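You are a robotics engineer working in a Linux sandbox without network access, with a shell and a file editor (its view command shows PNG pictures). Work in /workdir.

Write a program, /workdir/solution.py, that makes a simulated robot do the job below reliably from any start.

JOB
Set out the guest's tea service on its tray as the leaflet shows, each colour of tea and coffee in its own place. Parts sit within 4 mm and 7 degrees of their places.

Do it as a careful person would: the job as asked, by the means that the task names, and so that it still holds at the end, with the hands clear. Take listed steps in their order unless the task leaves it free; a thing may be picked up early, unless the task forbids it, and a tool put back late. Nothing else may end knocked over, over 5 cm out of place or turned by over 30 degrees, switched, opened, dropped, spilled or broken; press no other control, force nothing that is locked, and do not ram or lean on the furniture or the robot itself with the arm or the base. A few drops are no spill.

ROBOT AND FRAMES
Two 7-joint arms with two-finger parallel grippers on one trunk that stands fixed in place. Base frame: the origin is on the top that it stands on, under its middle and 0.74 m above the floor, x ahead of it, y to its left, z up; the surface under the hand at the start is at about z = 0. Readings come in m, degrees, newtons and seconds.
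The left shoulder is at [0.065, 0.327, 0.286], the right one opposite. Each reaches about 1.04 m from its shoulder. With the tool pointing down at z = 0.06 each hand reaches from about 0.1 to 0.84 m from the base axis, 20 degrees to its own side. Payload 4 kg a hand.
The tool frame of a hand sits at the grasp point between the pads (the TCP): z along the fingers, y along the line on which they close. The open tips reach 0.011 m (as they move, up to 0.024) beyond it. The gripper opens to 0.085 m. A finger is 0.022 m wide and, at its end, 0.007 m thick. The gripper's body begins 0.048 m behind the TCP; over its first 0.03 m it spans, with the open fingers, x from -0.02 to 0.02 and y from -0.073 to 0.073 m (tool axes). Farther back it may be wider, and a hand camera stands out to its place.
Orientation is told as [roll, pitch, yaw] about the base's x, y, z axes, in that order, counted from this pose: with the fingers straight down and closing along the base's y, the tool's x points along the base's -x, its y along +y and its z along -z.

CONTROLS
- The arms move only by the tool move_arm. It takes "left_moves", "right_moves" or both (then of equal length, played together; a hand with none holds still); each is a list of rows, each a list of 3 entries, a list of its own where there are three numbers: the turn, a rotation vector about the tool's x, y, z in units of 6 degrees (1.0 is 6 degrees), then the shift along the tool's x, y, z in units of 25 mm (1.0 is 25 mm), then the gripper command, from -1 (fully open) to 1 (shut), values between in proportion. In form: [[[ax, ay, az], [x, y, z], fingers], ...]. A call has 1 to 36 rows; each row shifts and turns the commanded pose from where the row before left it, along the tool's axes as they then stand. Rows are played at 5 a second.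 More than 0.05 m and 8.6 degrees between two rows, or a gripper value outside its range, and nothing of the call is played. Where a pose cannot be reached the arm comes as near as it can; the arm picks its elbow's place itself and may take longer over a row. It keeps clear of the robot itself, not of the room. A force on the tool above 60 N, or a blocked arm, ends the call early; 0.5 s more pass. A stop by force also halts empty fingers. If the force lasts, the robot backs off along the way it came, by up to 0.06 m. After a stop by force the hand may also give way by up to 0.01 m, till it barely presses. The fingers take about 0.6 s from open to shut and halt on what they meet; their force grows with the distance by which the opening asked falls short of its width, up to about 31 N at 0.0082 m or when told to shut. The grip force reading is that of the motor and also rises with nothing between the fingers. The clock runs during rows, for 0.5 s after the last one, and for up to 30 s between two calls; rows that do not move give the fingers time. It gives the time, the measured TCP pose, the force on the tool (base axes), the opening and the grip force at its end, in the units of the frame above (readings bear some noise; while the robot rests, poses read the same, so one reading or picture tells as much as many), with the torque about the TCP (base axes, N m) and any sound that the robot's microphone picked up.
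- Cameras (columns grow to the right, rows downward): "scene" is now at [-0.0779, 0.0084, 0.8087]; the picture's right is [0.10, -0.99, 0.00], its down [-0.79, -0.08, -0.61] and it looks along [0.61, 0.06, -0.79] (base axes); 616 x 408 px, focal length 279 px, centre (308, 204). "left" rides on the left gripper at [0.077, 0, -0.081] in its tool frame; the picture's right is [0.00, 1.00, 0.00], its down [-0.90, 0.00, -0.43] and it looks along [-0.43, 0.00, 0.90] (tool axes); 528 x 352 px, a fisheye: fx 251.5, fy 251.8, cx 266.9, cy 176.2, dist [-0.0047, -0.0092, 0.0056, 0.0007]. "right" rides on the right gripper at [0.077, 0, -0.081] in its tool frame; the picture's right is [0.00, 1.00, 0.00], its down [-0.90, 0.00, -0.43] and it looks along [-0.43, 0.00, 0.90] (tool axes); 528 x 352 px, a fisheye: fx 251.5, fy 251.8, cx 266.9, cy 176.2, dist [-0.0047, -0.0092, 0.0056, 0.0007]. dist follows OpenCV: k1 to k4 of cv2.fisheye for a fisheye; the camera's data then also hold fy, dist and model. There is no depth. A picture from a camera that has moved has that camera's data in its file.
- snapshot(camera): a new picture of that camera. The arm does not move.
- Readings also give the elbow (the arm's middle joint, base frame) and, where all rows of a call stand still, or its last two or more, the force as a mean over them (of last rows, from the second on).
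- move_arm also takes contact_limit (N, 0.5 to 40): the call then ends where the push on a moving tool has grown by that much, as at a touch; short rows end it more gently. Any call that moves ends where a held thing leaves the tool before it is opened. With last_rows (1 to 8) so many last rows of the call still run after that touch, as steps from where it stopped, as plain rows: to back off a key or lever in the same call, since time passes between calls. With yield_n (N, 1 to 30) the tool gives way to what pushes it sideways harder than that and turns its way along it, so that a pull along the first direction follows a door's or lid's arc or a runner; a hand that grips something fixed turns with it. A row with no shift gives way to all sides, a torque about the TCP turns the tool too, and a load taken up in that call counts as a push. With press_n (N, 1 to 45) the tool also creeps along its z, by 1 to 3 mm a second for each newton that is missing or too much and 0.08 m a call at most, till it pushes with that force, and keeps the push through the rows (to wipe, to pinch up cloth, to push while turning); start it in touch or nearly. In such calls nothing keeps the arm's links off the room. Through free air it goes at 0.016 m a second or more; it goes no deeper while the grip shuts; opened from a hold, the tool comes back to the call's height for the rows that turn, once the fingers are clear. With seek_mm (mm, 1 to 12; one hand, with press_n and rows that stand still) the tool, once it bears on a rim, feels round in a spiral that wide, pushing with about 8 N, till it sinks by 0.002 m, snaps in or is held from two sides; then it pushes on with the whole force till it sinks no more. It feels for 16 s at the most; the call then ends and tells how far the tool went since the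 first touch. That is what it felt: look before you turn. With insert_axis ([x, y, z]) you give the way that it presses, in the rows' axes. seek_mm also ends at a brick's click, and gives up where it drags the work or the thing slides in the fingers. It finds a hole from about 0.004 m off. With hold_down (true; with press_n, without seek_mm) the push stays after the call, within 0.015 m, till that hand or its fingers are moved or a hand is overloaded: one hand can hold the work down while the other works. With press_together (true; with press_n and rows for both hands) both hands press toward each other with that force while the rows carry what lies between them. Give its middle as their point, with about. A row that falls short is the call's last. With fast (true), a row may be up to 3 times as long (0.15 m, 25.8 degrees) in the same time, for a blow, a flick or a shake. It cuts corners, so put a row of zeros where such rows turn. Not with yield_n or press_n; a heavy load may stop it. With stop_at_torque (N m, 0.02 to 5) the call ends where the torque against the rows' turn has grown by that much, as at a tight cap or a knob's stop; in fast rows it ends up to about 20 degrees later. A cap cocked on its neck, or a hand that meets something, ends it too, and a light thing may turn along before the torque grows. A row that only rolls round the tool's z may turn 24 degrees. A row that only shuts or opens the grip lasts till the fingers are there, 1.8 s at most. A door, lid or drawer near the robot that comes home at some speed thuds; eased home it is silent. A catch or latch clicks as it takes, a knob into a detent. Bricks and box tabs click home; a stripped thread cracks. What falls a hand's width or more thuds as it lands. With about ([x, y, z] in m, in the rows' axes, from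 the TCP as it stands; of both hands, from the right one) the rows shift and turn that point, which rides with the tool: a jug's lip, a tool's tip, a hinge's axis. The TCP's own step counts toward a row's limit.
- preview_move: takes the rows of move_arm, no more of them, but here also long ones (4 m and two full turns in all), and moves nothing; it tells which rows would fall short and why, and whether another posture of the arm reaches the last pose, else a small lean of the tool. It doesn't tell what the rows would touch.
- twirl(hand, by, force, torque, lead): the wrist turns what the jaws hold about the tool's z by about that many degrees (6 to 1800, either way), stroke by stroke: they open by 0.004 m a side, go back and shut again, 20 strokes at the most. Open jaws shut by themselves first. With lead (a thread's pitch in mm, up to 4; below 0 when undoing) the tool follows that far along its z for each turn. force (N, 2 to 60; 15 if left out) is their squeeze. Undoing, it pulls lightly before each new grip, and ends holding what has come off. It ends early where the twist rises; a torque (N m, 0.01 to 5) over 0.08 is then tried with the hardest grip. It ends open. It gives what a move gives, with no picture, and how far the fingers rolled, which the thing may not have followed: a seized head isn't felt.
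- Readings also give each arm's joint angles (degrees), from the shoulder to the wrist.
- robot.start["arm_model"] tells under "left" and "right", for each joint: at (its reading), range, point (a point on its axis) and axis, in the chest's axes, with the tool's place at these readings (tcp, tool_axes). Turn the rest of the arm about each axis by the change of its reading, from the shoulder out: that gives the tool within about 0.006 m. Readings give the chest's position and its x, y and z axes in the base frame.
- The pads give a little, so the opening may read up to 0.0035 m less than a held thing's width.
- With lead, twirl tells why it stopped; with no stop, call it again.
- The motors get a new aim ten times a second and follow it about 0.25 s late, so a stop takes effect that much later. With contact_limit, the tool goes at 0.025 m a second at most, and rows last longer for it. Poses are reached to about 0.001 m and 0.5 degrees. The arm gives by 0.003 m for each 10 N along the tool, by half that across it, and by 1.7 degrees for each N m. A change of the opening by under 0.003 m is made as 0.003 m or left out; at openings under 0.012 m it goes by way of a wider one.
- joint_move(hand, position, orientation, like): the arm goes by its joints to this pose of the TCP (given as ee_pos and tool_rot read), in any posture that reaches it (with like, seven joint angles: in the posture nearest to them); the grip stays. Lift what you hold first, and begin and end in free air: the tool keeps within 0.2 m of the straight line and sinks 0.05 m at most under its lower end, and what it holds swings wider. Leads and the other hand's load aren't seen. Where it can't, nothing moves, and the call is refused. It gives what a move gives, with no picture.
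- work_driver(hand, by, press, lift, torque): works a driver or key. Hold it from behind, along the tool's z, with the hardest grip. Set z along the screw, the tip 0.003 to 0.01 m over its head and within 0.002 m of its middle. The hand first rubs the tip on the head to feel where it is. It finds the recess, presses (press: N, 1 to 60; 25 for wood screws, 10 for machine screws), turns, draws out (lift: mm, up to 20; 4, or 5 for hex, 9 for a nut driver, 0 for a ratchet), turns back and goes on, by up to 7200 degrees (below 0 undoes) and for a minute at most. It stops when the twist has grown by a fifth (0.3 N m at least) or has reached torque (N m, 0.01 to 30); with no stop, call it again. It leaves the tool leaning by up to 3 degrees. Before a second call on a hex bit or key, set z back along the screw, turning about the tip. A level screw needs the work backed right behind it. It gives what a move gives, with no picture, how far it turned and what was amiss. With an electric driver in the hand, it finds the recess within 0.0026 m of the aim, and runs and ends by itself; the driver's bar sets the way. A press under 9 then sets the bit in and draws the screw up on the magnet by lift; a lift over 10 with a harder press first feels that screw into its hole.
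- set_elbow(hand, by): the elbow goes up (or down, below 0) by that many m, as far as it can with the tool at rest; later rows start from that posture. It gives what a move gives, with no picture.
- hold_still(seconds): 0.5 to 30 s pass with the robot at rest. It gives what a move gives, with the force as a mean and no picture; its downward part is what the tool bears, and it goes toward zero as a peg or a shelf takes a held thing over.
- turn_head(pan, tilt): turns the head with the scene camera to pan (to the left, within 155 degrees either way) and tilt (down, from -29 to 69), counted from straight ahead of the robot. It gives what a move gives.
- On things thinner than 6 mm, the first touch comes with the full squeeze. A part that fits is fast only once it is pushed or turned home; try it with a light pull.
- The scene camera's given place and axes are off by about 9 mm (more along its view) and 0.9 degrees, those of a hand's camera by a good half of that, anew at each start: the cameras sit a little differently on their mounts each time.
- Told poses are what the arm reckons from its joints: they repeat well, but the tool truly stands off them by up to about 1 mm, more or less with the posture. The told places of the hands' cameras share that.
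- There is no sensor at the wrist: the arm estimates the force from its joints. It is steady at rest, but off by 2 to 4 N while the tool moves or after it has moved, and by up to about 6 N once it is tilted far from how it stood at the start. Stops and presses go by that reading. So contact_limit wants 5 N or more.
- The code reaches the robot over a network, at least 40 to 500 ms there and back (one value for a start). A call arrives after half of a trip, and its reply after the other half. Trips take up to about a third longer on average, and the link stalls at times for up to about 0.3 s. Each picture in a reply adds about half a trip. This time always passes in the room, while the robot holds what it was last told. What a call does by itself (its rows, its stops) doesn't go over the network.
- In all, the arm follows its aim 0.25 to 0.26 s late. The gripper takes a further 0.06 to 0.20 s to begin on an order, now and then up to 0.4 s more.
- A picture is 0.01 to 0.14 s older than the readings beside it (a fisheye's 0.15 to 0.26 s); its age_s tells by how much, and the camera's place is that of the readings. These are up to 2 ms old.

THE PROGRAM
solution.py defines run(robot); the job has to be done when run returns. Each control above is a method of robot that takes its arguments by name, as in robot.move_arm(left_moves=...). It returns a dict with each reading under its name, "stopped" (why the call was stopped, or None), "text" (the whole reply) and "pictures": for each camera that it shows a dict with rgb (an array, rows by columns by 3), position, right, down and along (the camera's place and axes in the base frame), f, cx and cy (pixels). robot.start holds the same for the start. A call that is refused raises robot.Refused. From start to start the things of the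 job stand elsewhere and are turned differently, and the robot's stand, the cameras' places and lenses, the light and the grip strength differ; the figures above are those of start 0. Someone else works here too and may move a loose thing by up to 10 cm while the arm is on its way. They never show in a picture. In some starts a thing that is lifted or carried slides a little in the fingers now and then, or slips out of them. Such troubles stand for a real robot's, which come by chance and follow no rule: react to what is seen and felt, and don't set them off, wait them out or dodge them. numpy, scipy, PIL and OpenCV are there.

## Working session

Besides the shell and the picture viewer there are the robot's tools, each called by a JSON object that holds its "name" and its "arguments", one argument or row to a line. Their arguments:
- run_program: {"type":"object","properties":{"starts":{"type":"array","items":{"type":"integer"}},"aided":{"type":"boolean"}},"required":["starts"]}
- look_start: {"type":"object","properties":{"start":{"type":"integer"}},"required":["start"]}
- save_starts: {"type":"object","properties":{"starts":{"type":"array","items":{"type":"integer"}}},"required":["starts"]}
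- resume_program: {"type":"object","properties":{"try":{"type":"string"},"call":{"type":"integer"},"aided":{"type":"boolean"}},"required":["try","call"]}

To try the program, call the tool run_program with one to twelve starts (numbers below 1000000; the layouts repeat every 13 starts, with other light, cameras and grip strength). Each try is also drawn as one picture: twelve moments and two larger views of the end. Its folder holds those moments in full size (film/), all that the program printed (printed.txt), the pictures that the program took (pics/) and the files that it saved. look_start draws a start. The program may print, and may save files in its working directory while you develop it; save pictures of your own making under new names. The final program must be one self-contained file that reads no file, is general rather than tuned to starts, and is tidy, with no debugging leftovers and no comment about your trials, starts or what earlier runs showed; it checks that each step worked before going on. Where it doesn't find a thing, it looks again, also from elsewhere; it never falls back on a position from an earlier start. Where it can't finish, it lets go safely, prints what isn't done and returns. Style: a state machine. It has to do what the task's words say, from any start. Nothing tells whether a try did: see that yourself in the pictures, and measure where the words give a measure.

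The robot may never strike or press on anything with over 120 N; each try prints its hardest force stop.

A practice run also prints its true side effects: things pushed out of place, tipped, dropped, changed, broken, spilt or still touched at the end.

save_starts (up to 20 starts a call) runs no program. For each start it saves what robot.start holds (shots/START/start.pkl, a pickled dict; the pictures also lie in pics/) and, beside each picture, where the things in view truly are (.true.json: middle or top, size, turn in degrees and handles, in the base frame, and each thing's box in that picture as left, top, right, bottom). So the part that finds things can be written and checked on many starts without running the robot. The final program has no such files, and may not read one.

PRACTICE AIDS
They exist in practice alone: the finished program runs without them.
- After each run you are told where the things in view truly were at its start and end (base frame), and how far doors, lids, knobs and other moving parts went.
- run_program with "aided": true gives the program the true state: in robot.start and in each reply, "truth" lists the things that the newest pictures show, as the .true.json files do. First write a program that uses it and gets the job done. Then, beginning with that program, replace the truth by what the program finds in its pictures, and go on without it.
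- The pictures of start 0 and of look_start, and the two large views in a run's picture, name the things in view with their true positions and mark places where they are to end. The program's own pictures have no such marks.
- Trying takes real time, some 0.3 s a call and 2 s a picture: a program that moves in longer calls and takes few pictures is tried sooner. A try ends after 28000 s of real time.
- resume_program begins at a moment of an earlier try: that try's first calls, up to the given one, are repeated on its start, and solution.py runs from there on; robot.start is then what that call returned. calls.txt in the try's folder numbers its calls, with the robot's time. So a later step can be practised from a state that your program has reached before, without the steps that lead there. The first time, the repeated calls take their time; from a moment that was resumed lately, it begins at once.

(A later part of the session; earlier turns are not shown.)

```bash
cd /workdir && cat src/a_base.py src/b_shapes.py src/c_arm.py
```

```text
"""Sets out the guest's tea service on its tray, step by step as the leaflet shows."""

import itertools
from collections import Counter
from dataclasses import dataclass, replace
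from enum import Enum, auto
from functools import lru_cache

import cv2
import numpy as np
from scipy import ndimage
from scipy.spatial import cKDTree
from scipy.spatial.transform import Rotation

MM = 0.001
EX, EY, EZ = np.eye(3)
DOWN = np.diag([-1.0, 1.0, -1.0])


class Trouble(Exception):
    """A step did not go as planned."""


# --------------------------------------------------------------------------- geometry

def turn(vector):
    """The rotation matrix of a rotation vector."""
    return cv2.Rodrigues(np.asarray(vector, float))[0]


def turn_of(matrix):
    """The rotation vector of a rotation matrix."""
    return Rotation.from_matrix(matrix).as_rotvec()


def about(axis, degrees):
    return turn(np.asarray(axis, float) * np.radians(degrees))


def unit(v):
    return v / np.maximum(np.linalg.norm(v, axis=-1, keepdims=True), 1e-12)


def wrap(degrees, period=360.0):
    return (degrees + period / 2) % period - period / 2


def heading(v):
    return float(np.degrees(np.arctan2(v[1], v[0])))


def angle_between(a, b):
    return float(np.degrees(np.arccos(np.clip(unit(a) @ unit(b), -1, 1))))


class Pose:
    """A rigid placement: origin p and axes R."""

    def __init__(self, p=(0, 0, 0), R=None):
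        self.p = np.array(p, float)
        self.R = np.eye(3) if R is None else np.array(R, float)

    def __matmul__(self, other):
        return Pose(self.p + self.R @ other.p, self.R @ other.R)

    def __call__(self, points):
        return np.asarray(points) @ self.R.T + self.p

    @property
    def inverse(self):
        return Pose(-self.R.T @ self.p, self.R.T)

    @property
    def yaw(self):
        return heading(self.R[:, 0])

    @property
    def tilt(self):
        return angle_between(self.R[:, 2], EZ)

    def shifted(self, by):
        return Pose(self.p + by, self.R)

    def apart(self, other, points):
        """How far the points move, at the most, from this pose to the other."""
        return float(np.linalg.norm(self(points) - other(points), axis=1).max())

    def at_height(self, z):
        return Pose([self.p[0], self.p[1], z], self.R)

    def turned(self, vector, pivot):
        R = turn(vector)
        return Pose(pivot + R @ (self.p - pivot), R @ self.R)


def level(x, y, z, yaw=0.0):
    return Pose([x, y, z], about(EZ, yaw))


def pointing(yaw, pitch=0.0):
    """Tool axes: fingers down, turned by yaw; a positive pitch swings the tips toward the camera's side."""
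    return about(EZ, yaw) @ about(EY, pitch) @ DOWN


def lean_and_twist(R):
    """Splits tool axes into a lean from the vertical (a rotation vector) and the yaw before it."""
    lean = unit(np.cross(-EZ, R[:, 2])) * np.radians(angle_between(-EZ, R[:, 2]))
    return lean, heading((turn(-lean) @ R @ DOWN)[:, 0])


# --------------------------------------------------------------------------- shapes (given in mm)

def strokes(corners, spacing):
    """Points and tangents along the lines between pairs of corners."""
    points, tangents = [], []
    for a, b in corners:
        a, b = np.array(a, float) * MM, np.array(b, float) * MM
        count = max(1, int(np.linalg.norm(b - a) / spacing + 0.37))
        points.append(a + (b - a) * ((np.arange(count) + 0.5) / count)[:, None])
        tangents.append(np.tile(unit(b - a), (count, 1)))
    return np.vstack(points), np.vstack(tangents)


def circle(radius, z, spacing, centre=(0, 0)):
    """Points and tangents around a level circle."""
    count = max(8, int(2 * np.pi * radius * MM / spacing))
    angles = np.arange(count) * 2 * np.pi / count
    out = np.c_[np.cos(angles), np.sin(angles), np.zeros(count)]
    return (out * radius + [*centre, z]) * MM, np.cross(EZ, out)


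class Block:
    """A box between two corners."""

    def __init__(self, low, high):
        self.middle = (np.array(low) + high) / 2 * MM
        self.half = (np.array(high) - low) / 2 * MM
        corners = list(itertools.product(*zip(low, high)))
        self.lines = strokes([(corners[i], corners[i | bit]) for i in range(8) for bit in (1, 2, 4) if not i & bit],
                             5 * MM)
        self.skin = self.lines[0]

    def distance(self, points):
        d = np.abs(points - self.middle) - self.half
        return np.linalg.norm(np.maximum(d, 0), axis=-1) + np.minimum(d.max(axis=-1), 0)

    def edges(self, eye):
        return self.lines


class Lathe:
    """A solid of revolution: a profile of (radius, height) from axis to axis.

    Its rings show as edges; its walls, and the bend between two of them, show only in outline."""

    def __init__(self, profile, rings, walls, bend=None):
        profile = np.array(profile, float)
        self.start, self.step = profile[:-1] * MM, np.diff(profile, axis=0) * MM
        rings = [circle(*(profile[r] if isinstance(r, int) else r), 4.5 * MM) for r in rings]
        self.rings = [np.vstack(part) for part in zip(*rings)]
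        self.skin = np.vstack([circle(r, z, 6 * MM)[0] for r, z in profile if r])
        self.walls = strokes([(profile[i], profile[i + 1]) for i in walls], 4 * MM) if walls else None
        self.bend = bend and (*circle(*profile[bend], 4.5 * MM), self.step[bend - 1:bend + 1])

    def distance(self, points):
        r, z = np.hypot(points[..., 0], points[..., 1])[..., None], points[..., 2:]
        a, b = r - self.start[:, 0], z - self.start[:, 1]
        dr, dz = self.step.T
        s = np.clip((a * dr + b * dz) / (dr * dr + dz * dz), 0, 1)
        size = np.sqrt(((a - s * dr) ** 2 + (b - s * dz) ** 2).min(axis=-1))
        crossings = ((b >= 0) != (b >= dz)) & ((b * dr - a * dz) * dz > 0)
        return np.where(crossings.sum(axis=-1) % 2, -size, size)

    def edges(self, eye):
        if self.walls is None:
            return self.rings
        (r, z), (dr, dz) = self.walls[0].T, self.walls[1].T
        cosine = (r + dr / dz * (eye[2] - z)) / max(np.hypot(eye[0], eye[1]), 1e-6)
        points, tangents = [self.rings[0]], [self.rings[1]]
        for side in (-1, 1):
            angle = np.arctan2(eye[1], eye[0]) + side * np.arccos(np.clip(cosine, -1, 1))
            c, s, real = np.cos(angle), np.sin(angle), np.abs(cosine) < 0.95
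            points.append(np.c_[r * c, r * s, z][real])
            tangents.append(np.c_[dr * c, dr * s, dz][real])
        if self.bend:
            ring, along, slopes = self.bend
            below, above = (((eye - ring) * (dz * np.cross(along, EZ) - dr * EZ)).sum(axis=1) for dr, dz in slopes)
            points.append(ring[below * above < 0])
            tangents.append(along[below * above < 0])
        return np.vstack(points), np.vstack(tangents)


class Tube:
    """A bent rod."""

    def __init__(self, path, radius):
        self.points, self.tangents = strokes(zip(path[:-1], path[1:]), 2.5 * MM)
        self.radius = radius * MM
        self.skin = np.vstack([self.edges(eye)[0] for eye in (EX, EY)])

    def distance(self, points):
        return np.linalg.norm(points[..., None, :] - self.points, axis=-1).min(axis=-1) - self.radius

    def edges(self, eye):
        side = unit(np.cross(self.tangents, eye - self.points)) * self.radius
        return np.vstack([self.points + side, self.points - side]), np.vstack([self.tangents] * 2)


class Slabs:
    """A convex outline in (y, z), counterclockwise, drawn out between two values of x and mirrored across y = 0."""

    def __init__(self, span, outline, spacing):
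        self.span, outline = np.array(span) * MM, np.array(outline, float)
        self.normals = unit(np.roll(outline, -1, axis=0) - outline)[:, ::-1] * [1, -1]
        self.offsets = (self.normals * outline).sum(axis=1) * MM
        self.corners = np.array([[(x, side * y, z) for x in span for y, z in outline] for side in (-1, 1)]) * MM
        n = len(outline)
        pairs = [(i, i + n) for i in range(n)] + [(k + i, k + (i + 1) % n) for k in (0, n) for i in range(n)]
        lines = [(half[i] / MM, half[j] / MM) for half in self.corners for i, j in pairs]
        self.skin = np.vstack([strokes(lines, spacing * MM)[0], *self.corners])

    def distance(self, points):
        flat = (np.c_[np.abs(points[:, 1]), points[:, 2]] @ self.normals.T - self.offsets).max(axis=1)
        along = np.maximum(self.span[0] - points[:, 0], points[:, 0] - self.span[1])
        return np.where((flat > 0) & (along > 0), np.hypot(flat, along), np.maximum(flat, along))


class Solid:
    """A union of pieces in one frame; its colour is judged at the points of its core."""

    two_toned = False

    def __init__(self, *pieces, core=None):
        self.pieces = pieces
        self.skin = np.vstack([piece.skin for piece in pieces])
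        self.middle = (self.skin.min(axis=0) + self.skin.max(axis=0)) / 2
        self.reach = np.linalg.norm(self.skin - self.middle, axis=1).max()
        spread = self.skin[np.linspace(0, len(self.skin) - 1, 40).astype(int)] - self.middle
        self.core = self.middle + spread * np.resize([0.25, 0.5, 0.75], 40)[:, None] if core is None else core

    def distance(self, points):
        return np.min([piece.distance(points) for piece in self.pieces], axis=0)

    def edges(self, eye):
        return [np.vstack(part) for part in zip(*(piece.edges(eye) for piece in self.pieces))]

    def hides(self, points, eye, slack=0.5 * MM):
        """Which of the points lie behind the solid, seen from eye."""
        ray = unit(eye - points)
        along = ((self.middle - points) * ray).sum(axis=1)
        miss = np.linalg.norm(points + along[:, None] * ray - self.middle, axis=1)
        hidden = np.zeros(len(points), bool)
        live = np.flatnonzero(miss < self.reach)
        depth = np.maximum(along - self.reach, 1.2 * MM)
        for _ in range(14):
            if not live.size:
                break
            gap = self.distance(points[live] + depth[live, None] * ray[live])
            hidden[live] = gap < -slack
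            depth[live] += np.maximum(gap + 1.2 * MM, 0.3 * depth[live].clip(max=8 * MM))
            live = live[(gap >= -slack) & (depth[live] < along[live] + self.reach)]
        return hidden

    def outline(self, eye):
        """Points and tangents of the edges that can be seen from eye."""
        points, tangents = self.edges(eye)
        seen = ~self.hides(points, eye)
        return points[seen], tangents[seen]


# The tray's frame: origin under its middle, x toward the guest (the saucers' side), y toward the tea box's side.
FLOOR, FRONT_DECK, REAR_DECK, BOX_TOP = 9.0, 15.0, 27.0, 34.0
BOX = (-71.0, 108.0)
CARD_SLOT = (-80.0, 10.0)
SAUCER_POCKETS = [(66.0, -108.0), (66.0, 2.0)]
BOTTLE_POCKETS = [(-75.0, -128.0), (-75.0, -62.0)]
CAPSULE_ROWS = {"milk pot": 4.0, "teal capsule": 52.0, "gold capsule": 100.0}
CAPSULE_COLUMNS = (86.0, 139.0)


class Tray(Solid):
    """The tray. Its outline runs so that, seen from above, the darker side of each edge is on the right."""

    two_toned = True

    def __init__(self):
        x, y = BOX
        walls = [Block((x + a, y + b, 0), (x + c, y + d, BOX_TOP)) for a, b, c, d in
                 [(-52, -52, -45, 52), (45, -52, 52, 52), (-52, -52, 52, -45), (-52, 45, 52, 52)]]
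        super().__init__(Block((-130, -170, 0), (130, 170, FLOOR)), Block((-19, -170, 0), (130, 170, FRONT_DECK)),
                         Block((-130, -170, 0), (-19, 51, REAR_DECK)), *walls)
        self.walls = Solid(*walls)
        pockets = [(centre, 29.0, FRONT_DECK) for centre in SAUCER_POCKETS]
        pockets += [(centre, 25.9, REAR_DECK) for centre in BOTTLE_POCKETS]
        pockets += [((row, column), 16.2 if name == "milk pot" else 19.2, FRONT_DECK)
                    for name, row in CAPSULE_ROWS.items() for column in CAPSULE_COLUMNS]
        self.rims = [np.vstack(part) for part in zip(*(circle(r, z, 5 * MM, centre) for centre, r, z in pockets))]
        u, v = CARD_SLOT
        self.slot = strokes([((u + 2.6 * s, v + 28 * s, REAR_DECK), (u + 2.6 * s, v - 28 * s, REAR_DECK)) for s in (-1, 1)]
                            + [((u - s, v + 31 * s, REAR_DECK), (u + s, v + 31 * s, REAR_DECK)) for s in (-1, 1)], 4 * MM)
        self.borders = strokes([((130, 165, FRONT_DECK), (130, -165, FRONT_DECK)),
                                ((125, -170, FRONT_DECK), (-12, -170, FRONT_DECK)),
                                ((-25, -170, REAR_DECK), (-125, -170, REAR_DECK)),
                                ((-130, -165, REAR_DECK), (-130, 45, REAR_DECK)),
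                                ((-12, 170, FRONT_DECK), (125, 170, FRONT_DECK))], 10 * MM)
        corners = [np.array([x + a, y + b, BOX_TOP]) for a, b in ((45, 45), (45, -45), (-45, -45), (-45, 45))]
        self.lips = strokes([(a + (b - a) * s, a + (b - a) * (s + 0.36))
                             for a, b in zip(corners, corners[1:] + corners[:1]) for s in (0.08, 0.56)], 4 * MM)

    def outline(self, eye):
        def facing(edge):
            return (unit(eye - edge[0]) * np.cross(edge[1], EZ)).sum(axis=1)

        floors = (np.c_[self.rims[0][:, :2], np.full(len(self.rims[0]), FLOOR * MM)], self.rims[1])
        chosen = [(self.rims, facing(self.rims) > 0.05), (floors, facing(self.rims) < -0.15),
                  (self.slot, slice(None)), (self.borders, facing(self.borders) > 0.03),
                  (self.lips, facing(self.lips) > 0.12)]
        points, tangents = (np.vstack([edge[k][keep] for edge, keep in chosen]) for k in (0, 1))
        seen = points[:, 2] > (BOX_TOP - 1) * MM
        seen[~seen] = ~self.walls.hides(points[~seen], eye, slack=0.0)
        return points[seen], tangents[seen]


TRAY = Tray()

LOWER_DIVIDER = Solid(Block((-48.5, -1.5, 0), (48.5, 1.5, 32)))
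UPPER_DIVIDER = Solid(Block((-48.5, -1.5, 0), (48.5, 1.5, 40)))
CARD = Solid(Block((-30, -2, 0), (30, 2, 85)))
CARTON = Solid(Block((-19, -19, 0), (19, 19, 50)))
CAPSULE = Solid(Lathe([(0, 0), (18.1, 0), (18.1, 1), (14.9, 1), (13.4, 22.8), (5.8, 28.5), (0, 28.5)],
                      rings=[2, 4, 5], walls=[3, 4]))
MILK_POT = Solid(Lathe([(0, 0), (13.6, 0), (16.3, 25), (18.4, 25), (18.4, 26), (0, 26)],
                       rings=[1, 4, (16.3, 26), (13.8, 26)], walls=[1]))
BOTTLE = Solid(Lathe([(0, 0), (25.2, 0), (25.2, 85), (12.1, 113), (12.1, 119), (14.5, 119), (14.5, 132), (0, 132)],
                     rings=[1, 5, 6, (25.2, 32.5), (25.2, 73)], walls=[1, 2, 5]))
SAUCER = Solid(Lathe([(0, 0), (28, 0), (28, 8.3), (52.2, 17), (52.2, 20), (19.9, 12), (19.9, 9), (0, 9)],
                     rings=[4, 5], walls=[]))
CUP_BODY = Solid(Lathe([(0, 0), (17.6, 0), (26.3, 15), (29.2, 56), (26.1, 56), (23.3, 16), (15, 4), (0, 4)],
                       rings=[1, 3, 4], walls=[1, 2], bend=2))
HANDLE = Solid(Tube([(27, 0, 47), (37, 0, 47), (42, 0, 41), (42, 0, 27), (37, 0, 21), (25, 0, 21)], 3))
CUP = Solid(*CUP_BODY.pieces, *HANDLE.pieces)
CASE = Solid(Block((-120, -85, 0), (120, 85, 60)))
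BOOKLET = Solid(Block((-26, -8, 0), (26, 8, 81)), core=strokes([((-22, 0, 81), (22, 0, 81))], 3 * MM)[0])
BEAKER = Solid(Lathe([(0, 0), (26, 0), (25.5, 77), (0, 77)], rings=[1, 2], walls=[1]), core=circle(14, 77, 6 * MM)[0])
HOLDER = Solid(Block((-22, -7, 0), (22, 7, 10)))
LEAFLET = Solid(Block((-297, -216, -1), (0, 216, 0)))
LEAFLET_STAND = Solid(Block((-305, -224, -15), (5, 224, 5)))
MAT = 9 * MM

# --------------------------------------------------------------------------- the arms

FULL_OPEN = 0.0852
STILL = [0.0, 0.0, 0.0]
TOUCH = 6.0
WRIST = 0.31
CAMERA = np.array([0.077, 0.0, -0.081])
GAZE = np.array([-0.43, 0.0, 0.903])

# Edges of the fully open pads in the tool's frame; the hand camera has the darker side of each on its right.
PAD_LINES = np.array([((7.8, 46.1, 6.5), (10.7, 44.1, -25.7)), ((10.6, 49.4, -24.4), (8.6, 51.0, -1.6)),
                      ((11.0, 44.8, -28.6), (11.0, 48.2, -28.3)), ((-10.3, 42.2, -18.3), (-7.7, 41.2, 4.4))])
PAD_EDGES = strokes([*PAD_LINES, *PAD_LINES[:, ::-1] * [1, -1, 1]], 1.5 * MM)


def tip_reach(opening):
    """How far the finger tips reach beyond the TCP at an opening, both in mm."""
    return float(np.interp(opening, [12, 25, 40, 60, 85.2], [24.5, 24.0, 22.4, 18.8, 11.1]))


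@lru_cache(maxsize=None)
def hand(opening, closing_to=None):
    """The hand in the tool's frame at an opening (mm); with closing_to, the tips reach as far as they then will."""
    tip, half = tip_reach(closing_to or opening), opening / 2
    elbow = 64 + 0.22 * half
    return Solid(
        Slabs((-11, 11), [(half, tip), (half, tip - 6), (half + 7, tip - 6), (half + 7, tip)], 4),
        Slabs((-11, 11), [(half, tip - 6), (half, tip - 38), (half + 13.5, tip - 38), (half + 13.5, tip - 6)], 5),
        Slabs((-19, 19), [(half, tip - 38), (5, -88), (elbow, -88), (elbow, tip - 92), (half + 27, tip - 45),
                          (half + 13.5, tip - 38)], 9),
        Slabs((-20, 20), [(0, -47), (0, -80), (42, -80), (22, -47)], 12),
        Slabs((-57, 45), [(0, -77), (0, -300), (45, -300), (45, -77)], 20),
        Slabs((45, 102), [(0, -74), (0, -135), (25, -135), (25, -74)], 14))


class Chain:
    """The kinematics of one arm."""

    def __init__(self, model, chest):
        self.zero = np.radians(model["at"])
        self.limits = np.array(model["range"], float)
        self.points = np.array(model["point"]) + chest
        self.axes = unit(np.array(model["axis"], float))
        axes = Rotation.from_matrix(np.array(model["tool_axes"]).T).as_matrix()
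        self.tool = Pose(np.array(model["tcp"]) + chest, axes)
        self.shoulder = np.array([*self.points[0][:2], self.points[1][2]])
        self.sense = float(np.sign(self.axes[0][2]))

    def forward(self, q):
        """The tool's pose, and the points and axes of the joints, at joint angles q (radians)."""
        R, t, points, axes = np.eye(3), np.zeros(3), [], []
        for point, axis, angle in zip(self.points, self.axes, q - self.zero):
            points.append(R @ point + t)
            axes.append(R @ axis)
            step = turn(axis * angle)
            t = t + R @ (point - step @ point)
            R = R @ step
        return Pose(t, R) @ self.tool, np.array(points), np.array(axes)

    def posture(self, pose, margin=4.0):
        """Joint angles (degrees) with the elbow up that put the tool at pose, or None."""
        wrist = pose.p - WRIST * pose.R[:, 2] - self.shoulder
        if not 0.29 < np.linalg.norm(wrist) < 0.728:
            return None
        q = np.radians([0.0, 35.0, 0.0, 75.0, 0.0, 70.0, 0.0])
        q[0] = self.sense * np.radians(wrap(heading(wrist) - heading(self.forward(q)[0].p - self.shoulder)))
        tool, _, axes = self.forward(q)
        q[6] = np.radians(wrap(heading(pose.R[:, 1]) - heading(tool.R[:, 1]))) * np.sign(axes[6][2])
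        free = [0, 1, 3, 4, 5, 6]
        for _ in range(30):
            tool, points, axes = self.forward(q)
            error = np.r_[pose.p - tool.p, 0.3 * cv2.Rodrigues(pose.R @ tool.R.T)[0].ravel()]
            if np.linalg.norm(error) < 0.5 * MM:
                q = wrap(np.degrees(q))
                room = np.minimum(q - self.limits[:, 0], self.limits[:, 1] - q)
                return q if room.min() > margin and room[6] > 3 * margin and q[3] > 14 else None
            J = np.r_[np.cross(axes, tool.p - points).T, 0.3 * axes.T][:, free]
            step = np.linalg.solve(J.T @ J + 1e-5 * np.eye(6), J.T @ error)
            q[free] += step * min(1.0, 0.5 / np.abs(step).max())
        return None


class Rig:
    """The robot and its latest readings."""

    def __init__(self, robot):
        self.robot = robot
        self.readings = dict(robot.start)

    def call(self, control, **arguments):
        try:
            reply = getattr(self.robot, control)(**arguments)
        except self.robot.Refused as refusal:
            raise Trouble(f"{control} was refused: {refusal}") from None
        self.readings.update(reply)
        return reply


class Arm:
    """One arm with its gripper and its hand camera.

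    aimed and asked are the pose and the opening last commanded; mount is the camera's pose in the tool's frame."""

    def __init__(self, rig, side):
        self.rig, self.side = rig, side
        self.chain = Chain(rig.readings["arm_model"][side], np.array(rig.readings["chest position"]))
        self.aimed, self.asked = self.pose, FULL_OPEN
        self.mount, self.cast, self.calibrated = None, np.zeros(2), False
        self.home = Pose([0.36, np.copysign(0.55, self.chain.shoulder[1]), 0.38],
                         pointing(180 + np.copysign(35, self.chain.shoulder[1])))

    def reading(self, name):
        return self.rig.readings[f"{self.side}_{name}"]

    @property
    def pose(self):
        return Pose(self.reading("ee_pos"),
                    Rotation.from_euler("xyz", self.reading("tool_rot"), degrees=True).as_matrix() @ DOWN)

    @property
    def joints(self):
        return np.array(self.reading("joint angles"))

    @property
    def opening(self):
        return self.reading("opening")

    @property
    def grip(self):
        return float(np.clip(1 - 2 * self.asked / FULL_OPEN, -1, 1))

    @property
    def holding(self):
        return self.opening - self.asked > 1 * MM

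    def play(self, poses, rest=0, **options):
        """Runs the tool through poses, one to a row, then rests; tells why it was stopped, if it was."""
        poses = list(poses)
        while True:
            batch, poses = poses[:33], poses[33:]
            rows, last = [], self.aimed
            for pose in batch:
                step = last.inverse @ pose
                rows.append([(np.degrees(turn_of(step.R)) / 6).tolist(), (step.p / 0.025).tolist(), self.grip])
                last = pose
            if not poses:
                rows += [[STILL, STILL, self.grip]] * rest
            reply = self.rig.call("move_arm", **{f"{self.side}_moves": rows}, **options)
            distance, angle = self.off(last)
            stopped = reply["stopped"] or ("out of reach" if distance > 6 * MM or angle > 2.5 else None)
            self.aimed = self.pose if stopped else last
            if stopped or not poses:
                return stopped

    def line(self, start, end, joints, pace):
        """Poses along a straight line, turning the way round that keeps the wrist off its stop."""
        (lean0, twist0), (lean1, twist1) = lean_and_twist(start.R), lean_and_twist(end.R)
        spin = wrap(twist1 - twist0)
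        if abs(spin) > 3 or np.linalg.norm(end.p - start.p) > 0.05:
            goal = self.chain.posture(end, margin=0)
            if goal is not None:
                swing = heading(end.p - self.chain.shoulder) - heading(start.p - self.chain.shoulder)
                spin += 360 * round((wrap(swing) + self.chain.sense * (goal[6] - joints[6]) - spin) / 360)
                joints = goal
        count = max(np.linalg.norm(end.p - start.p) / pace,
                    (abs(spin) + np.degrees(np.linalg.norm(lean1 - lean0))) / 8)
        steps = np.ones(1) if count <= 1 else np.r_[0.5, np.ones(int(np.ceil(count - 1))), 0.5]
        return [Pose(start.p + s * (end.p - start.p), turn(lean0 + s * (lean1 - lean0)) @ pointing(twist0 + s * spin))
                for s in np.cumsum(steps) / steps.sum()], joints

    def off(self, goal):
        """How far the tool stands from goal, in metres and degrees."""
        pose = self.pose
        return np.linalg.norm(pose.p - goal.p), np.degrees(np.linalg.norm(turn_of(pose.R.T @ goal.R)))

    def go(self, *goals, pace=0.03, rest=1):
        """Moves through free air on straight lines, and checks that the tool has arrived."""
        poses, last, joints = [], self.aimed, self.joints
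        for goal in goals:
            part, joints = self.line(last, goal, joints, pace)
            poses += part
            last = goal
        stopped = self.play(poses, rest)
        if not stopped and self.off(last)[0] > 2.5 * MM:
            self.aimed = self.pose
            stopped = self.play([last], rest)
        if stopped:
            raise Trouble(f"the {self.side} hand fell short: {stopped}")

    def feel(self, point, pace, force=TOUCH):
        """Shifts the tool toward the point until it touches something; tells how far short of the point it is."""
        start = self.aimed
        way, length = unit(point - start.p), np.linalg.norm(point - start.p)
        steps = np.linspace(0, length, min(int(length / pace) + 2, 34))[1:]
        if self.play([start.shifted(way * step) for step in steps], rest=1, contact_limit=force):
            self.aimed = start.shifted(way * (way @ (self.pose.p - start.p)))
        return float(way @ (point - self.pose.p))

    def raised(self, pose, height):
        """The pose lifted to at least that height, and drawn in as far as the reach then asks."""
        pose = pose.at_height(max(pose.p[2], height))
        wrist = pose.p - WRIST * pose.R[:, 2] - self.chain.shoulder
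        beyond = np.hypot(*wrist[:2]) - np.sqrt(max(0.722 ** 2 - wrist[2] ** 2, 0.01))
        return pose.shifted(-unit(wrist * [1, 1, 0]) * max(beyond, 0))

    def sweep(self, goal):
        """The tool's poses on a swing to goal."""
        posture = self.chain.posture(goal, margin=0)
        if posture is None:
            return []
        return [self.chain.forward(q)[0] for q in np.radians(np.linspace(self.joints, posture, 24))]

    def swing(self, goal):
        """Goes to goal by the joints, which also brings the elbow back up."""
        posture = self.chain.posture(goal, margin=0)
        if posture is None:
            raise Trouble(f"the {self.side} hand does not reach that far")
        angles = Rotation.from_matrix(goal.R @ DOWN).as_euler("xyz", degrees=True)
        self.rig.call("joint_move", hand=self.side, position=goal.p.tolist(), orientation=angles.tolist(),
                      like=posture.tolist())
        self.aimed = goal
        if self.off(goal)[0] > 3 * MM:
            self.aimed = self.pose
            raise Trouble(f"the {self.side} arm was stopped on its swing")

    def open_to(self, width, rest=2):
        self.asked = float(np.clip(width, 0, FULL_OPEN))
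        return self.play([], rest)

    def close_on(self, width, squeeze):
        """Closes the jaws by squeeze beyond the width that they meet; tells whether that is about the given one."""
        met = width
        for _ in range(3):
            self.open_to(met - squeeze, rest=3)
            if self.opening - self.asked > 0.6 * min(squeeze, 4 * MM):
                break
            met = self.opening - 1 * MM
        return self.holding and abs(self.opening - width) < 1.5 * MM + 0.15 * width

    def look(self):
        picture = self.rig.call("snapshot", camera=self.side)["pictures"][self.side]
        self.mount = self.mount or self.pose.inverse @ told_camera(picture)
        return View(picture, self)
```

```bash
cd /workdir && cat src/d_vision.py src/e_parts.py
```

```text
# --------------------------------------------------------------------------- pictures

TONES = np.array([[1 / 3, 1.4, -0.6], [1 / 3, -1.4, -0.6], [1 / 3, 0.0, 1.2]], np.float32)
POCKET_HUE = np.array([0.065, -0.115])


@dataclass(frozen=True)
class Hue:
    """A colour: its palest and deepest tint as (log r/g, log b/g), and the spread about them.

    light: the brightness, as a share of a picture's usual one, that rules the colour out, and that fully suits it."""

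    pale: tuple
    deep: tuple
    spread: float
    light: tuple = (-1.0, 0.0)


WHITE = Hue((0.0, 0.02), (0.0, -0.02), 0.028, light=(0.3, 0.55))


def doubled(normals):
    """Directions with their angles doubled, so that opposite ones agree."""
    return np.c_[normals[:, 0] ** 2 - normals[:, 1] ** 2, 2 * normals[:, 0] * normals[:, 1]]


def told_camera(picture):
    """A camera's pose as its picture tells it: x to the right, y down, z along the view."""
    axes = np.array([picture[name] for name in ("right", "down", "along")], float)
    return Pose(picture["position"], Rotation.from_matrix(axes.T).as_matrix())


class View:
    """A picture with its camera. A hand camera rides on the arm's tool, so its pose is taken from there."""

    def __init__(self, picture, arm=None):
        self.rgb = np.asarray(picture["rgb"], np.float32)
        self.focal = np.array([picture["f"], picture.get("fy", picture["f"])])
        self.centre = np.array([picture["cx"], picture["cy"]])
        self.dist = picture["dist"] if picture.get("model") == "fisheye" else None
        self.tool, self.opening, self.cast = (arm.pose, arm.opening, arm.cast) if arm else (None, None, np.zeros(2))
        self.place(self.tool @ arm.mount if arm else told_camera(picture), rough=not (arm and arm.calibrated))
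        self.tones = cv2.GaussianBlur(self.rgb, (0, 0), 0.7) @ TONES
        dx, dy = (cv2.Sobel(self.tones, cv2.CV_32F, *order) / 8 for order in ((1, 0), (0, 1)))
        energy = (dx * dx + dy * dy).sum(axis=2)
        self.grain = float(np.sqrt(np.median(energy[60:260, 120:400])))
        floor = (1.5 * self.grain + 0.015 * self.tones[..., 0]) ** 2
        flow = np.dstack([(dx * dx - dy * dy).sum(axis=2), 2 * (dx * dy).sum(axis=2)])
        self.flow = cv2.GaussianBlur(flow / (energy + floor)[..., None], (0, 0), 0.8)
        soft = cv2.GaussianBlur(self.rgb, (0, 0), 1.2)
        logs = np.log(soft + 6)
        self.chroma, self.glare = logs[..., ::2] - logs[..., 1:2], soft.min(axis=2) > 225
        self.maps = {}

    def likeness(self, hue):
        """How like the hue each pixel is, from 0 to 1."""
        if hue not in self.maps:
            pale, deep, (poor, good) = np.array(hue.pale), np.array(hue.deep), hue.light
            apart = (self.chroma - self.cast) * ~self.glare[..., None] - pale
            apart -= np.clip(apart @ (deep - pale) / np.sum((deep - pale) ** 2), 0, 1)[..., None] * (deep - pale)
            light = self.tones[..., 0] / np.median(self.tones[..., 0][~self.blocked])
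            self.maps[hue] = (np.exp(-0.5 * (apart ** 2).sum(axis=2) / hue.spread ** 2)
                              * np.clip((light - poor) / (good - poor), 0, 1)).astype(np.float32)
        return self.maps[hue]

    def place(self, camera, rough=False):
        """Sets the camera's pose, and with it the pixels that the fingers and the picture's border block."""
        self.eye, self.axes = camera.p, camera.R.T
        height, width = self.rgb.shape[:2]
        blocked = np.ones((height, width), np.uint8)
        blocked[4:-4, 4:-4] = 0
        if self.dist is not None:
            rows, columns = np.ogrid[:height, :width]
            blocked[np.hypot(columns - self.centre[0], rows - self.centre[1]) > self.focal[0]] = 1
        if self.tool is not None:
            fingers = np.zeros_like(blocked)
            for slabs in hand(round(self.opening / MM)).pieces[:4]:
                for corners in self.project(self.tool(slabs.corners)):
                    cv2.fillConvexPoly(fingers, cv2.convexHull(corners.round().astype(np.int32)), 1)
            size = 37 if rough else 9
            blocked |= cv2.dilate(fingers, np.ones((size, size), np.uint8))
        self.blocked = blocked.astype(bool)

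    def project(self, points):
        local = (np.asarray(points) - self.eye) @ self.axes.T
        if self.dist is None:
            return self.centre + self.focal * local[..., :2] / np.maximum(local[..., 2:], 1e-3)
        side = np.maximum(np.hypot(local[..., 0], local[..., 1]), 1e-12)
        angle = np.arctan2(side, local[..., 2]).clip(max=1.4)
        bent = angle * np.polyval([*self.dist[::-1], 1.0], angle * angle)
        return self.centre + self.focal * local[..., :2] * (bent / side)[..., None]

    def cells(self, pixels):
        """Row and column of each pixel, kept inside the picture."""
        height, width = self.blocked.shape
        return ((pixels[..., 1] + 0.5).astype(int).clip(0, height - 1),
                (pixels[..., 0] + 0.5).astype(int).clip(0, width - 1))

    def sees(self, points):
        return ~self.blocked[self.cells(self.project(points))]

    def trace(self, points, tangents):
        """Where edge points show, their normals there, and the pixels they move across per metre of shift."""
        pixels = self.project(points)
        slopes = (self.project(points[:, None] + 1e-5 * np.eye(3)) - pixels[:, None]) / 1e-5
        normals = unit(np.einsum("nk,nki->ni", tangents, slopes))[:, ::-1] * [-1, 1]
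        return pixels, normals, np.einsum("nki,ni->nk", slopes, normals)

    def nearest_edges(self, pixels, normals, span, two_toned=False, masked=True):
        """The offset along each normal to the best edge within span pixels, and whether there is one.

        With two_toned, only edges count that get darker along the normal; with masked, none on the fingers."""
        steps = np.arange(-span - 1.5, span + 1.6, 0.5)
        grid = (pixels[:, None] + normals[:, None] * steps[:, None]).astype(np.float32)
        tones = cv2.remap(self.tones, grid[..., 0], grid[..., 1], cv2.INTER_CUBIC)
        change = tones[:, :-2] - tones[:, 2:]
        strength = change[..., 0] if two_toned else np.linalg.norm(change, axis=2)
        before, here, after = strength[:, :-2], strength[:, 1:-1], strength[:, 2:]
        steps, grid = steps[2:-2], grid[:, 2:-2]
        cells = self.cells(grid)
        aligned = (self.flow[cells] * doubled(normals)[:, None]).sum(axis=2)
        merit = (np.sqrt(here.clip(0)) * (here >= before) * (here > after) * (aligned > 0.25)
                 * ~(self.blocked[cells] & masked) * np.exp(-0.8 * (steps / span) ** 2))
        best, rows = merit.argmax(axis=1), np.arange(len(pixels))
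        a, b, c = before[rows, best], here[rows, best], after[rows, best]
        return steps[best] + 0.25 * (a - c) / np.minimum(a - 2 * b + c, -1e-9), merit[rows, best] > 0


def unhidden(points, view, others):
    """Which of the points neither the fingers nor the others (pairs of solid and pose) hide."""
    seen = view.sees(points)
    for other, place in others:
        inverse = place.inverse
        seen[seen] = ~other.hides(inverse(points[seen]), inverse(view.eye), slack=-1 * MM)
    return seen


def visible_outline(solid, pose, view, others=()):
    """Points and tangents of the solid's edges that show in the view."""
    points, tangents = solid.outline(pose.inverse(view.eye))
    points, tangents = pose(points), tangents @ pose.R.T
    seen = unhidden(points, view, others)
    return points[seen], tangents[seen]


def agreement(solid, pose, view, shifts, most=70):
    """For each shift of the pose: the summed agreement of outline and picture, and how much of the outline shows."""
    points, tangents = solid.outline(pose.inverse(view.eye))
    pick = np.linspace(0, len(points) - 1, min(most, len(points))).astype(int)
    points, tangents = pose(points[pick]), tangents[pick] @ pose.R.T
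    _, normals, _ = view.trace(points, tangents)
    cells = view.cells(view.project(points + shifts[:, None]))
    seen = ~view.blocked[cells]
    fits = (view.flow[cells] * doubled(normals)).sum(axis=2)
    return (fits * seen).mean(axis=1), seen.mean(axis=1)


def grid(half_x, half_y, step, heights=(0.0,)):
    xs, ys = (np.arange(-int(half / step), int(half / step) + 1) * step for half in (half_x, half_y))
    return np.array(list(itertools.product(xs, ys, heights)))


def robust_solve(J, offsets, scale, stiffness, drift, weights=1.0):
    """The step that best explains the offsets (pixels), held back toward where the unknowns began."""
    step = np.zeros(J.shape[1])
    for _ in range(5):
        w = weights / (1 + ((offsets - J @ step) / scale) ** 2)
        step = np.linalg.solve((J.T * w) @ J + np.diag(stiffness), (J.T * w) @ offsets - stiffness * drift)
    return step


@dataclass
class Fit:
    pose: Pose
    support: float
    count: int


def align(solid, pose, views, slack, spans=(4, 2.5, 1.5, 1.5), others=(), axes=np.eye(3), pivot=None, focus=None):
    """Moves the solid until its outline lies on the pictures' edges.

    slack tells how freely it may shift along (mm) and turn about (degrees) the given axes, through pivot.
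    With focus, edges near that point count most."""
    slack = np.maximum(np.r_[np.array(slack[:3]) * MM, np.radians(slack[3:])], 1e-7)
    pivot = pose(solid.middle) if pivot is None else pivot
    drift, support, count = np.zeros(6), 0.0, 0
    for span in spans:
        rows, offsets, weights, count = [], [], [], 0
        for view in views:
            points, tangents = visible_outline(solid, pose, view, others)
            if len(points) < 5:
                continue
            pixels, normals, slopes = view.trace(points, tangents)
            offset, found = view.nearest_edges(pixels, normals, span, solid.two_toned)
            rows.append(np.c_[slopes @ axes, np.cross(points - pivot, slopes) @ axes][found])
            offsets.append(offset[found])
            distance = np.linalg.norm(points[found] - focus, axis=1) if focus is not None else 0 * offset[found]
            weights.append(1 / (1 + (distance / 0.07) ** 2))
            count += len(points)
        if not rows or sum(map(len, rows)) < 8:
            return Fit(pose, 0.0, count)
        J, offsets = np.vstack(rows), np.concatenate(offsets)
        step = robust_solve(J, offsets, max(0.5, span / 3), 1 / slack ** 2, drift, np.concatenate(weights))
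        support = float((np.abs(offsets - J @ step) < 1.0).sum() / count)
        pose = pose.turned(axes @ step[3:], pivot).shifted(axes @ step[:3])
        pivot, drift = pivot + axes @ step[:3], drift + step
    return Fit(pose, support, count)


def seek_tray(views, near, reach, spread):
    """The level pose, within reach (m, x and y) and spread (degrees) of near, at which the tray shows best."""
    distance = min(np.linalg.norm(view.eye - near.p) for view in views)
    shifts, guesses = grid(*reach, 0.003 + 0.004 * distance), []
    for yaw in range(-spread, spread + 1, 2 if distance < 0.6 else 4):
        pose = level(*near.p, near.yaw + yaw)
        scores = np.mean([agreement(TRAY, pose, view, shifts, 150)[0] for view in views], axis=0)
        guesses.append((scores.max(), pose.shifted(shifts[scores.argmax()])))
    return max(guesses, key=lambda pair: pair[0])


def calibrate(views, mount, tray):
    """Refines a hand camera's pose in the tool's frame, and the tray's pose, from pictures of tray and open pads."""
    drift = np.zeros(9)
    stiffness = 1 / np.r_[[8 * MM] * 3, [0.015] * 3, 1.0, 1.0, 1.0] ** 2
    for span, on_pads in ((12, 0), (12, 0), (9, 0), (7, 0), (5, 0), (3, 0), (3, 6), (3, 4), (2, 2.5), (1.5, 2), (1.5, 1.5)):
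        rows, offsets, count = [], [], 0
        for view in views:
            outlines = [(*visible_outline(TRAY, tray, view), span, True),
                        (view.tool(PAD_EDGES[0]), PAD_EDGES[1] @ view.tool.R.T, on_pads, False)]
            for points, tangents, reach, of_tray in outlines:
                if len(points) < 5 or not reach:
                    continue
                pixels, normals, slopes = view.trace(points, tangents)
                offset, found = view.nearest_edges(pixels, normals, reach, True, masked=of_tray)
                moved = np.c_[slopes[:, :2], np.cross(points - tray.p, slopes)[:, 2]] * of_tray
                rows.append(np.c_[-slopes @ view.axes.T, -np.cross(points - view.eye, slopes) @ view.axes.T, moved][found])
                offsets.append(offset[found])
                count += len(points)
        if count < 100:
            return mount, Fit(tray, 0.0, count)
        J, offsets = np.vstack(rows), np.concatenate(offsets)
        step = robust_solve(J, offsets, max(0.5, span / 4, on_pads / 3), stiffness, drift)
        mount, drift = mount @ Pose(step[:3], turn(step[3:6])), drift + step
        tray = tray.turned(step[8] * EZ, tray.p).shifted([*step[6:8], 0])
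        for view in views:
            view.place(view.tool @ mount)
    return mount, Fit(tray, float((np.abs(offsets - J @ step) < 1.0).sum() / count), count)


def colour_cast(views, tray):
    """A camera's colour cast, from the pale floors of the tray's pockets."""
    centres = SAUCER_POCKETS + [(row, column) for row in CAPSULE_ROWS.values() for column in CAPSULE_COLUMNS]
    points = tray(np.vstack([circle(6, FLOOR, MM, centre)[0] for centre in centres]))
    samples = [view.chroma[view.cells(view.project(points[view.sees(points)]))] for view in views]
    return np.median(np.vstack(samples), axis=0) - POCKET_HUE


# --------------------------------------------------------------------------- the parts and their places

PITCHES = (0, 10, -10, 20, -20, *range(30, 136, 15), *range(-30, -136, -15))
ALL_ROUND = tuple(range(-180, 180, 15))


@dataclass(frozen=True)
class Hold:
    """How the jaws take a part, in mm and degrees in the part's frame.

    The finger tips pass one of the spots by one of the depths and to one of the sides. The jaws close along y (along z
    if endwise), turned by one of the yaws, and lean about that line by one of the pitches. With feel, the tips first
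    touch down."""

    width: float
    squeeze: float
    spots: tuple
    depths: tuple
    yaws: tuple = (0,)
    pitches: tuple = PITCHES
    sides: tuple = (0,)
    endwise: bool = False
    feel: bool = False


@dataclass(frozen=True, eq=False)
class Kind:
    """A sort of part.

    fold: in how many turns about its upright axis it looks the same (0 for round).
    lying: the tilts at which it rests when it has fallen over, and rolls: its turns about its own axis then.
    body: the part without its handle."""

    name: str
    solid: Solid
    hue: Hue
    fold: int
    lying: tuple = ()
    holds: tuple = ()
    body: Solid = None
    rolls: tuple = (0, 180)

    @property
    def thin(self):
        """Whether the part is a thin plate, which stands only in its holder or its slot."""
        return any(hold.width < 6 for hold in self.holds)

    @property
    def turns(self):
        return [Pose(R=about(EZ, yaw)) for yaw in range(0, 360, 360 // (self.fold or 24))]


BY_SIDES = (Hold(37.4, 4.5, ((0, 0, 46),), (10, 7, 4)),)
BY_WAIST = (Hold(28.4, 4.5, ((0, 0, 15),), (6, 3, 0)),)

LOWER = Kind("lower divider", LOWER_DIVIDER, Hue((0.14, -0.28), (0.2, -0.6), 0.06), 2, (90,),
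             (Hold(3, 3, ((0, 0, 24),), (8,)),))
UPPER = Kind("upper divider", UPPER_DIVIDER, Hue((0.3, 0.06), (0.7, 0.02), 0.07), 2, (90,),
             (Hold(3, 3, ((20, 0, 30), (-20, 0, 30)), (10,)),))
BREAKFAST = Kind("breakfast tea", CARTON, Hue((0.65, -0.06), (1.1, -0.08), 0.08), 4, (90,), BY_SIDES)
MINT = Kind("mint tea", CARTON, Hue((-0.35, -0.29), (-0.6, -0.5), 0.07), 4, (90,), BY_SIDES)
CAMOMILE = Kind("camomile tea", CARTON, Hue((0.13, -0.72), (0.17, -1.15), 0.07), 4, (90,), BY_SIDES)
BERRY = Kind("berry tea", CARTON, Hue((0.23, 0.4), (0.42, 0.7), 0.07), 4, (90,), BY_SIDES)
MILK = Kind("milk pot", MILK_POT, Hue((0.0, 0.0), (-0.05, 0.09), 0.035), 0, (79, 180),
            (Hold(36.4, 4.0, ((0, 0, 25.5),), (13, 9, 6)),))
TEAL = Kind("teal capsule", CAPSULE, Hue((-0.7, 0.03), (-2.6, 0.1), 0.14), 0, (102,), BY_WAIST)
GOLD = Kind("gold capsule", CAPSULE, Hue((0.12, -0.42), (0.25, -1.1), 0.09), 0, (102,), BY_WAIST)
WELCOME = Kind("welcome card", CARD, Hue((0.0, -0.04), (0.025, -0.085), 0.022), 2, (90,),
               (Hold(4, 4, ((0, 0, 72),), (12,)),))
WATER = Kind("water bottle", BOTTLE, Hue((-0.22, 0.17), (-0.36, 0.25), 0.03), 0, (90,),
             (Hold(29, 12, ((0, 0, 125.5),), (11,)),))
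PLATE = Kind("saucer", SAUCER, WHITE, 0, (),
             (Hold(34, 9, ((0, 34.5, 12), (0, -34.5, 12)), (2,), pitches=(0,), feel=True),))
COFFEE_CUP = Kind("cup", CUP, WHITE, 1, (86,),
                  (Hold(56, 9, ((0, 0, 48), (0, 0, 36), (0, 0, 26)), (16, 8, 4), yaws=ALL_ROUND),
                   Hold(56, 9, ((0, 0, 28),), (8,), (0, 180), ALL_ROUND, sides=(17, -17), endwise=True)),
                  CUP_BODY, (50, -50))

# Things of the room that are no part of the job, and have to be left alone.
BYSTANDERS = [Kind("case", CASE, Hue((-0.06, -0.19), (-0.11, -0.28), 0.04), 2),
              Kind("booklet", BOOKLET, Hue((0.0, 0.0), (0.03, -0.07), 0.025, light=(1.0, 1.2)), 2),
              Kind("beaker", BEAKER, Hue((0.0, 0.05), (0.02, -0.03), 0.06, light=(0.7, 0.45)), 0)]


@dataclass(eq=False)
class Thing:
    """A part where it was seen last; studied once it has been looked at there from all sides."""

    kind: Kind
    pose: Pose
    merit: float = 0.0
    studied: bool = False

    @property
    def fallen(self):
        return self.pose.tilt > 35

    @property
    def middle(self):
        return self.pose(self.kind.solid.middle)

    @property
    def shape(self):
        return self.kind.solid, self.pose


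@dataclass(frozen=True, eq=False)
class Place:
    """Where a part belongs, in mm and degrees in the tray's frame.

    entry is how deep the part goes in; drops are the heights from which it may be let go there."""

    kind: Kind
    at: tuple
    yaw: float
    entry: float
    drops: tuple = (0,)

    def on(self, tray):
        return tray @ level(*np.array(self.at) * MM, self.yaw)

    def holds(self, thing, tray):
        """Whether the part sits in this place."""
        off = self.on(tray).inverse @ thing.pose
        return (thing.kind is self.kind and np.hypot(*off.p[:2]) < 4 * MM and abs(off.p[2]) < 3 * MM and off.tilt < 6
                and (not self.kind.fold or abs(wrap(off.yaw, 360 / self.kind.fold)) < 6))


def carton_place(kind, x, y):
    return Place(kind, (BOX[0] + 23.6 * x, BOX[1] + 23.6 * y, 8), 0, 40, drops=(0, 3, 6))


LEAFLET_STEPS = [
    Place(LOWER, (*BOX, 8), 90, 26),
    Place(UPPER, (*BOX, 8), 0, 32),
    carton_place(BREAKFAST, -1, -1), carton_place(MINT, -1, 1),
    carton_place(CAMOMILE, 1, -1), carton_place(BERRY, 1, 1),
    *(Place(kind, (CAPSULE_ROWS[kind.name], column, 7), 0, 8)
      for kind in (MILK, TEAL, GOLD) for column in CAPSULE_COLUMNS),
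    *(Place(WATER, (*pocket, 7), 0, 20) for pocket in BOTTLE_POCKETS),
    Place(WELCOME, (*CARD_SLOT, 7.5), 90, 20),
    *(Place(PLATE, (*pocket, 7), 0, 8) for pocket in SAUCER_POCKETS),
    *(Place(COFFEE_CUP, (*pocket, 16), 90, 5) for pocket in SAUCER_POCKETS),
]
```

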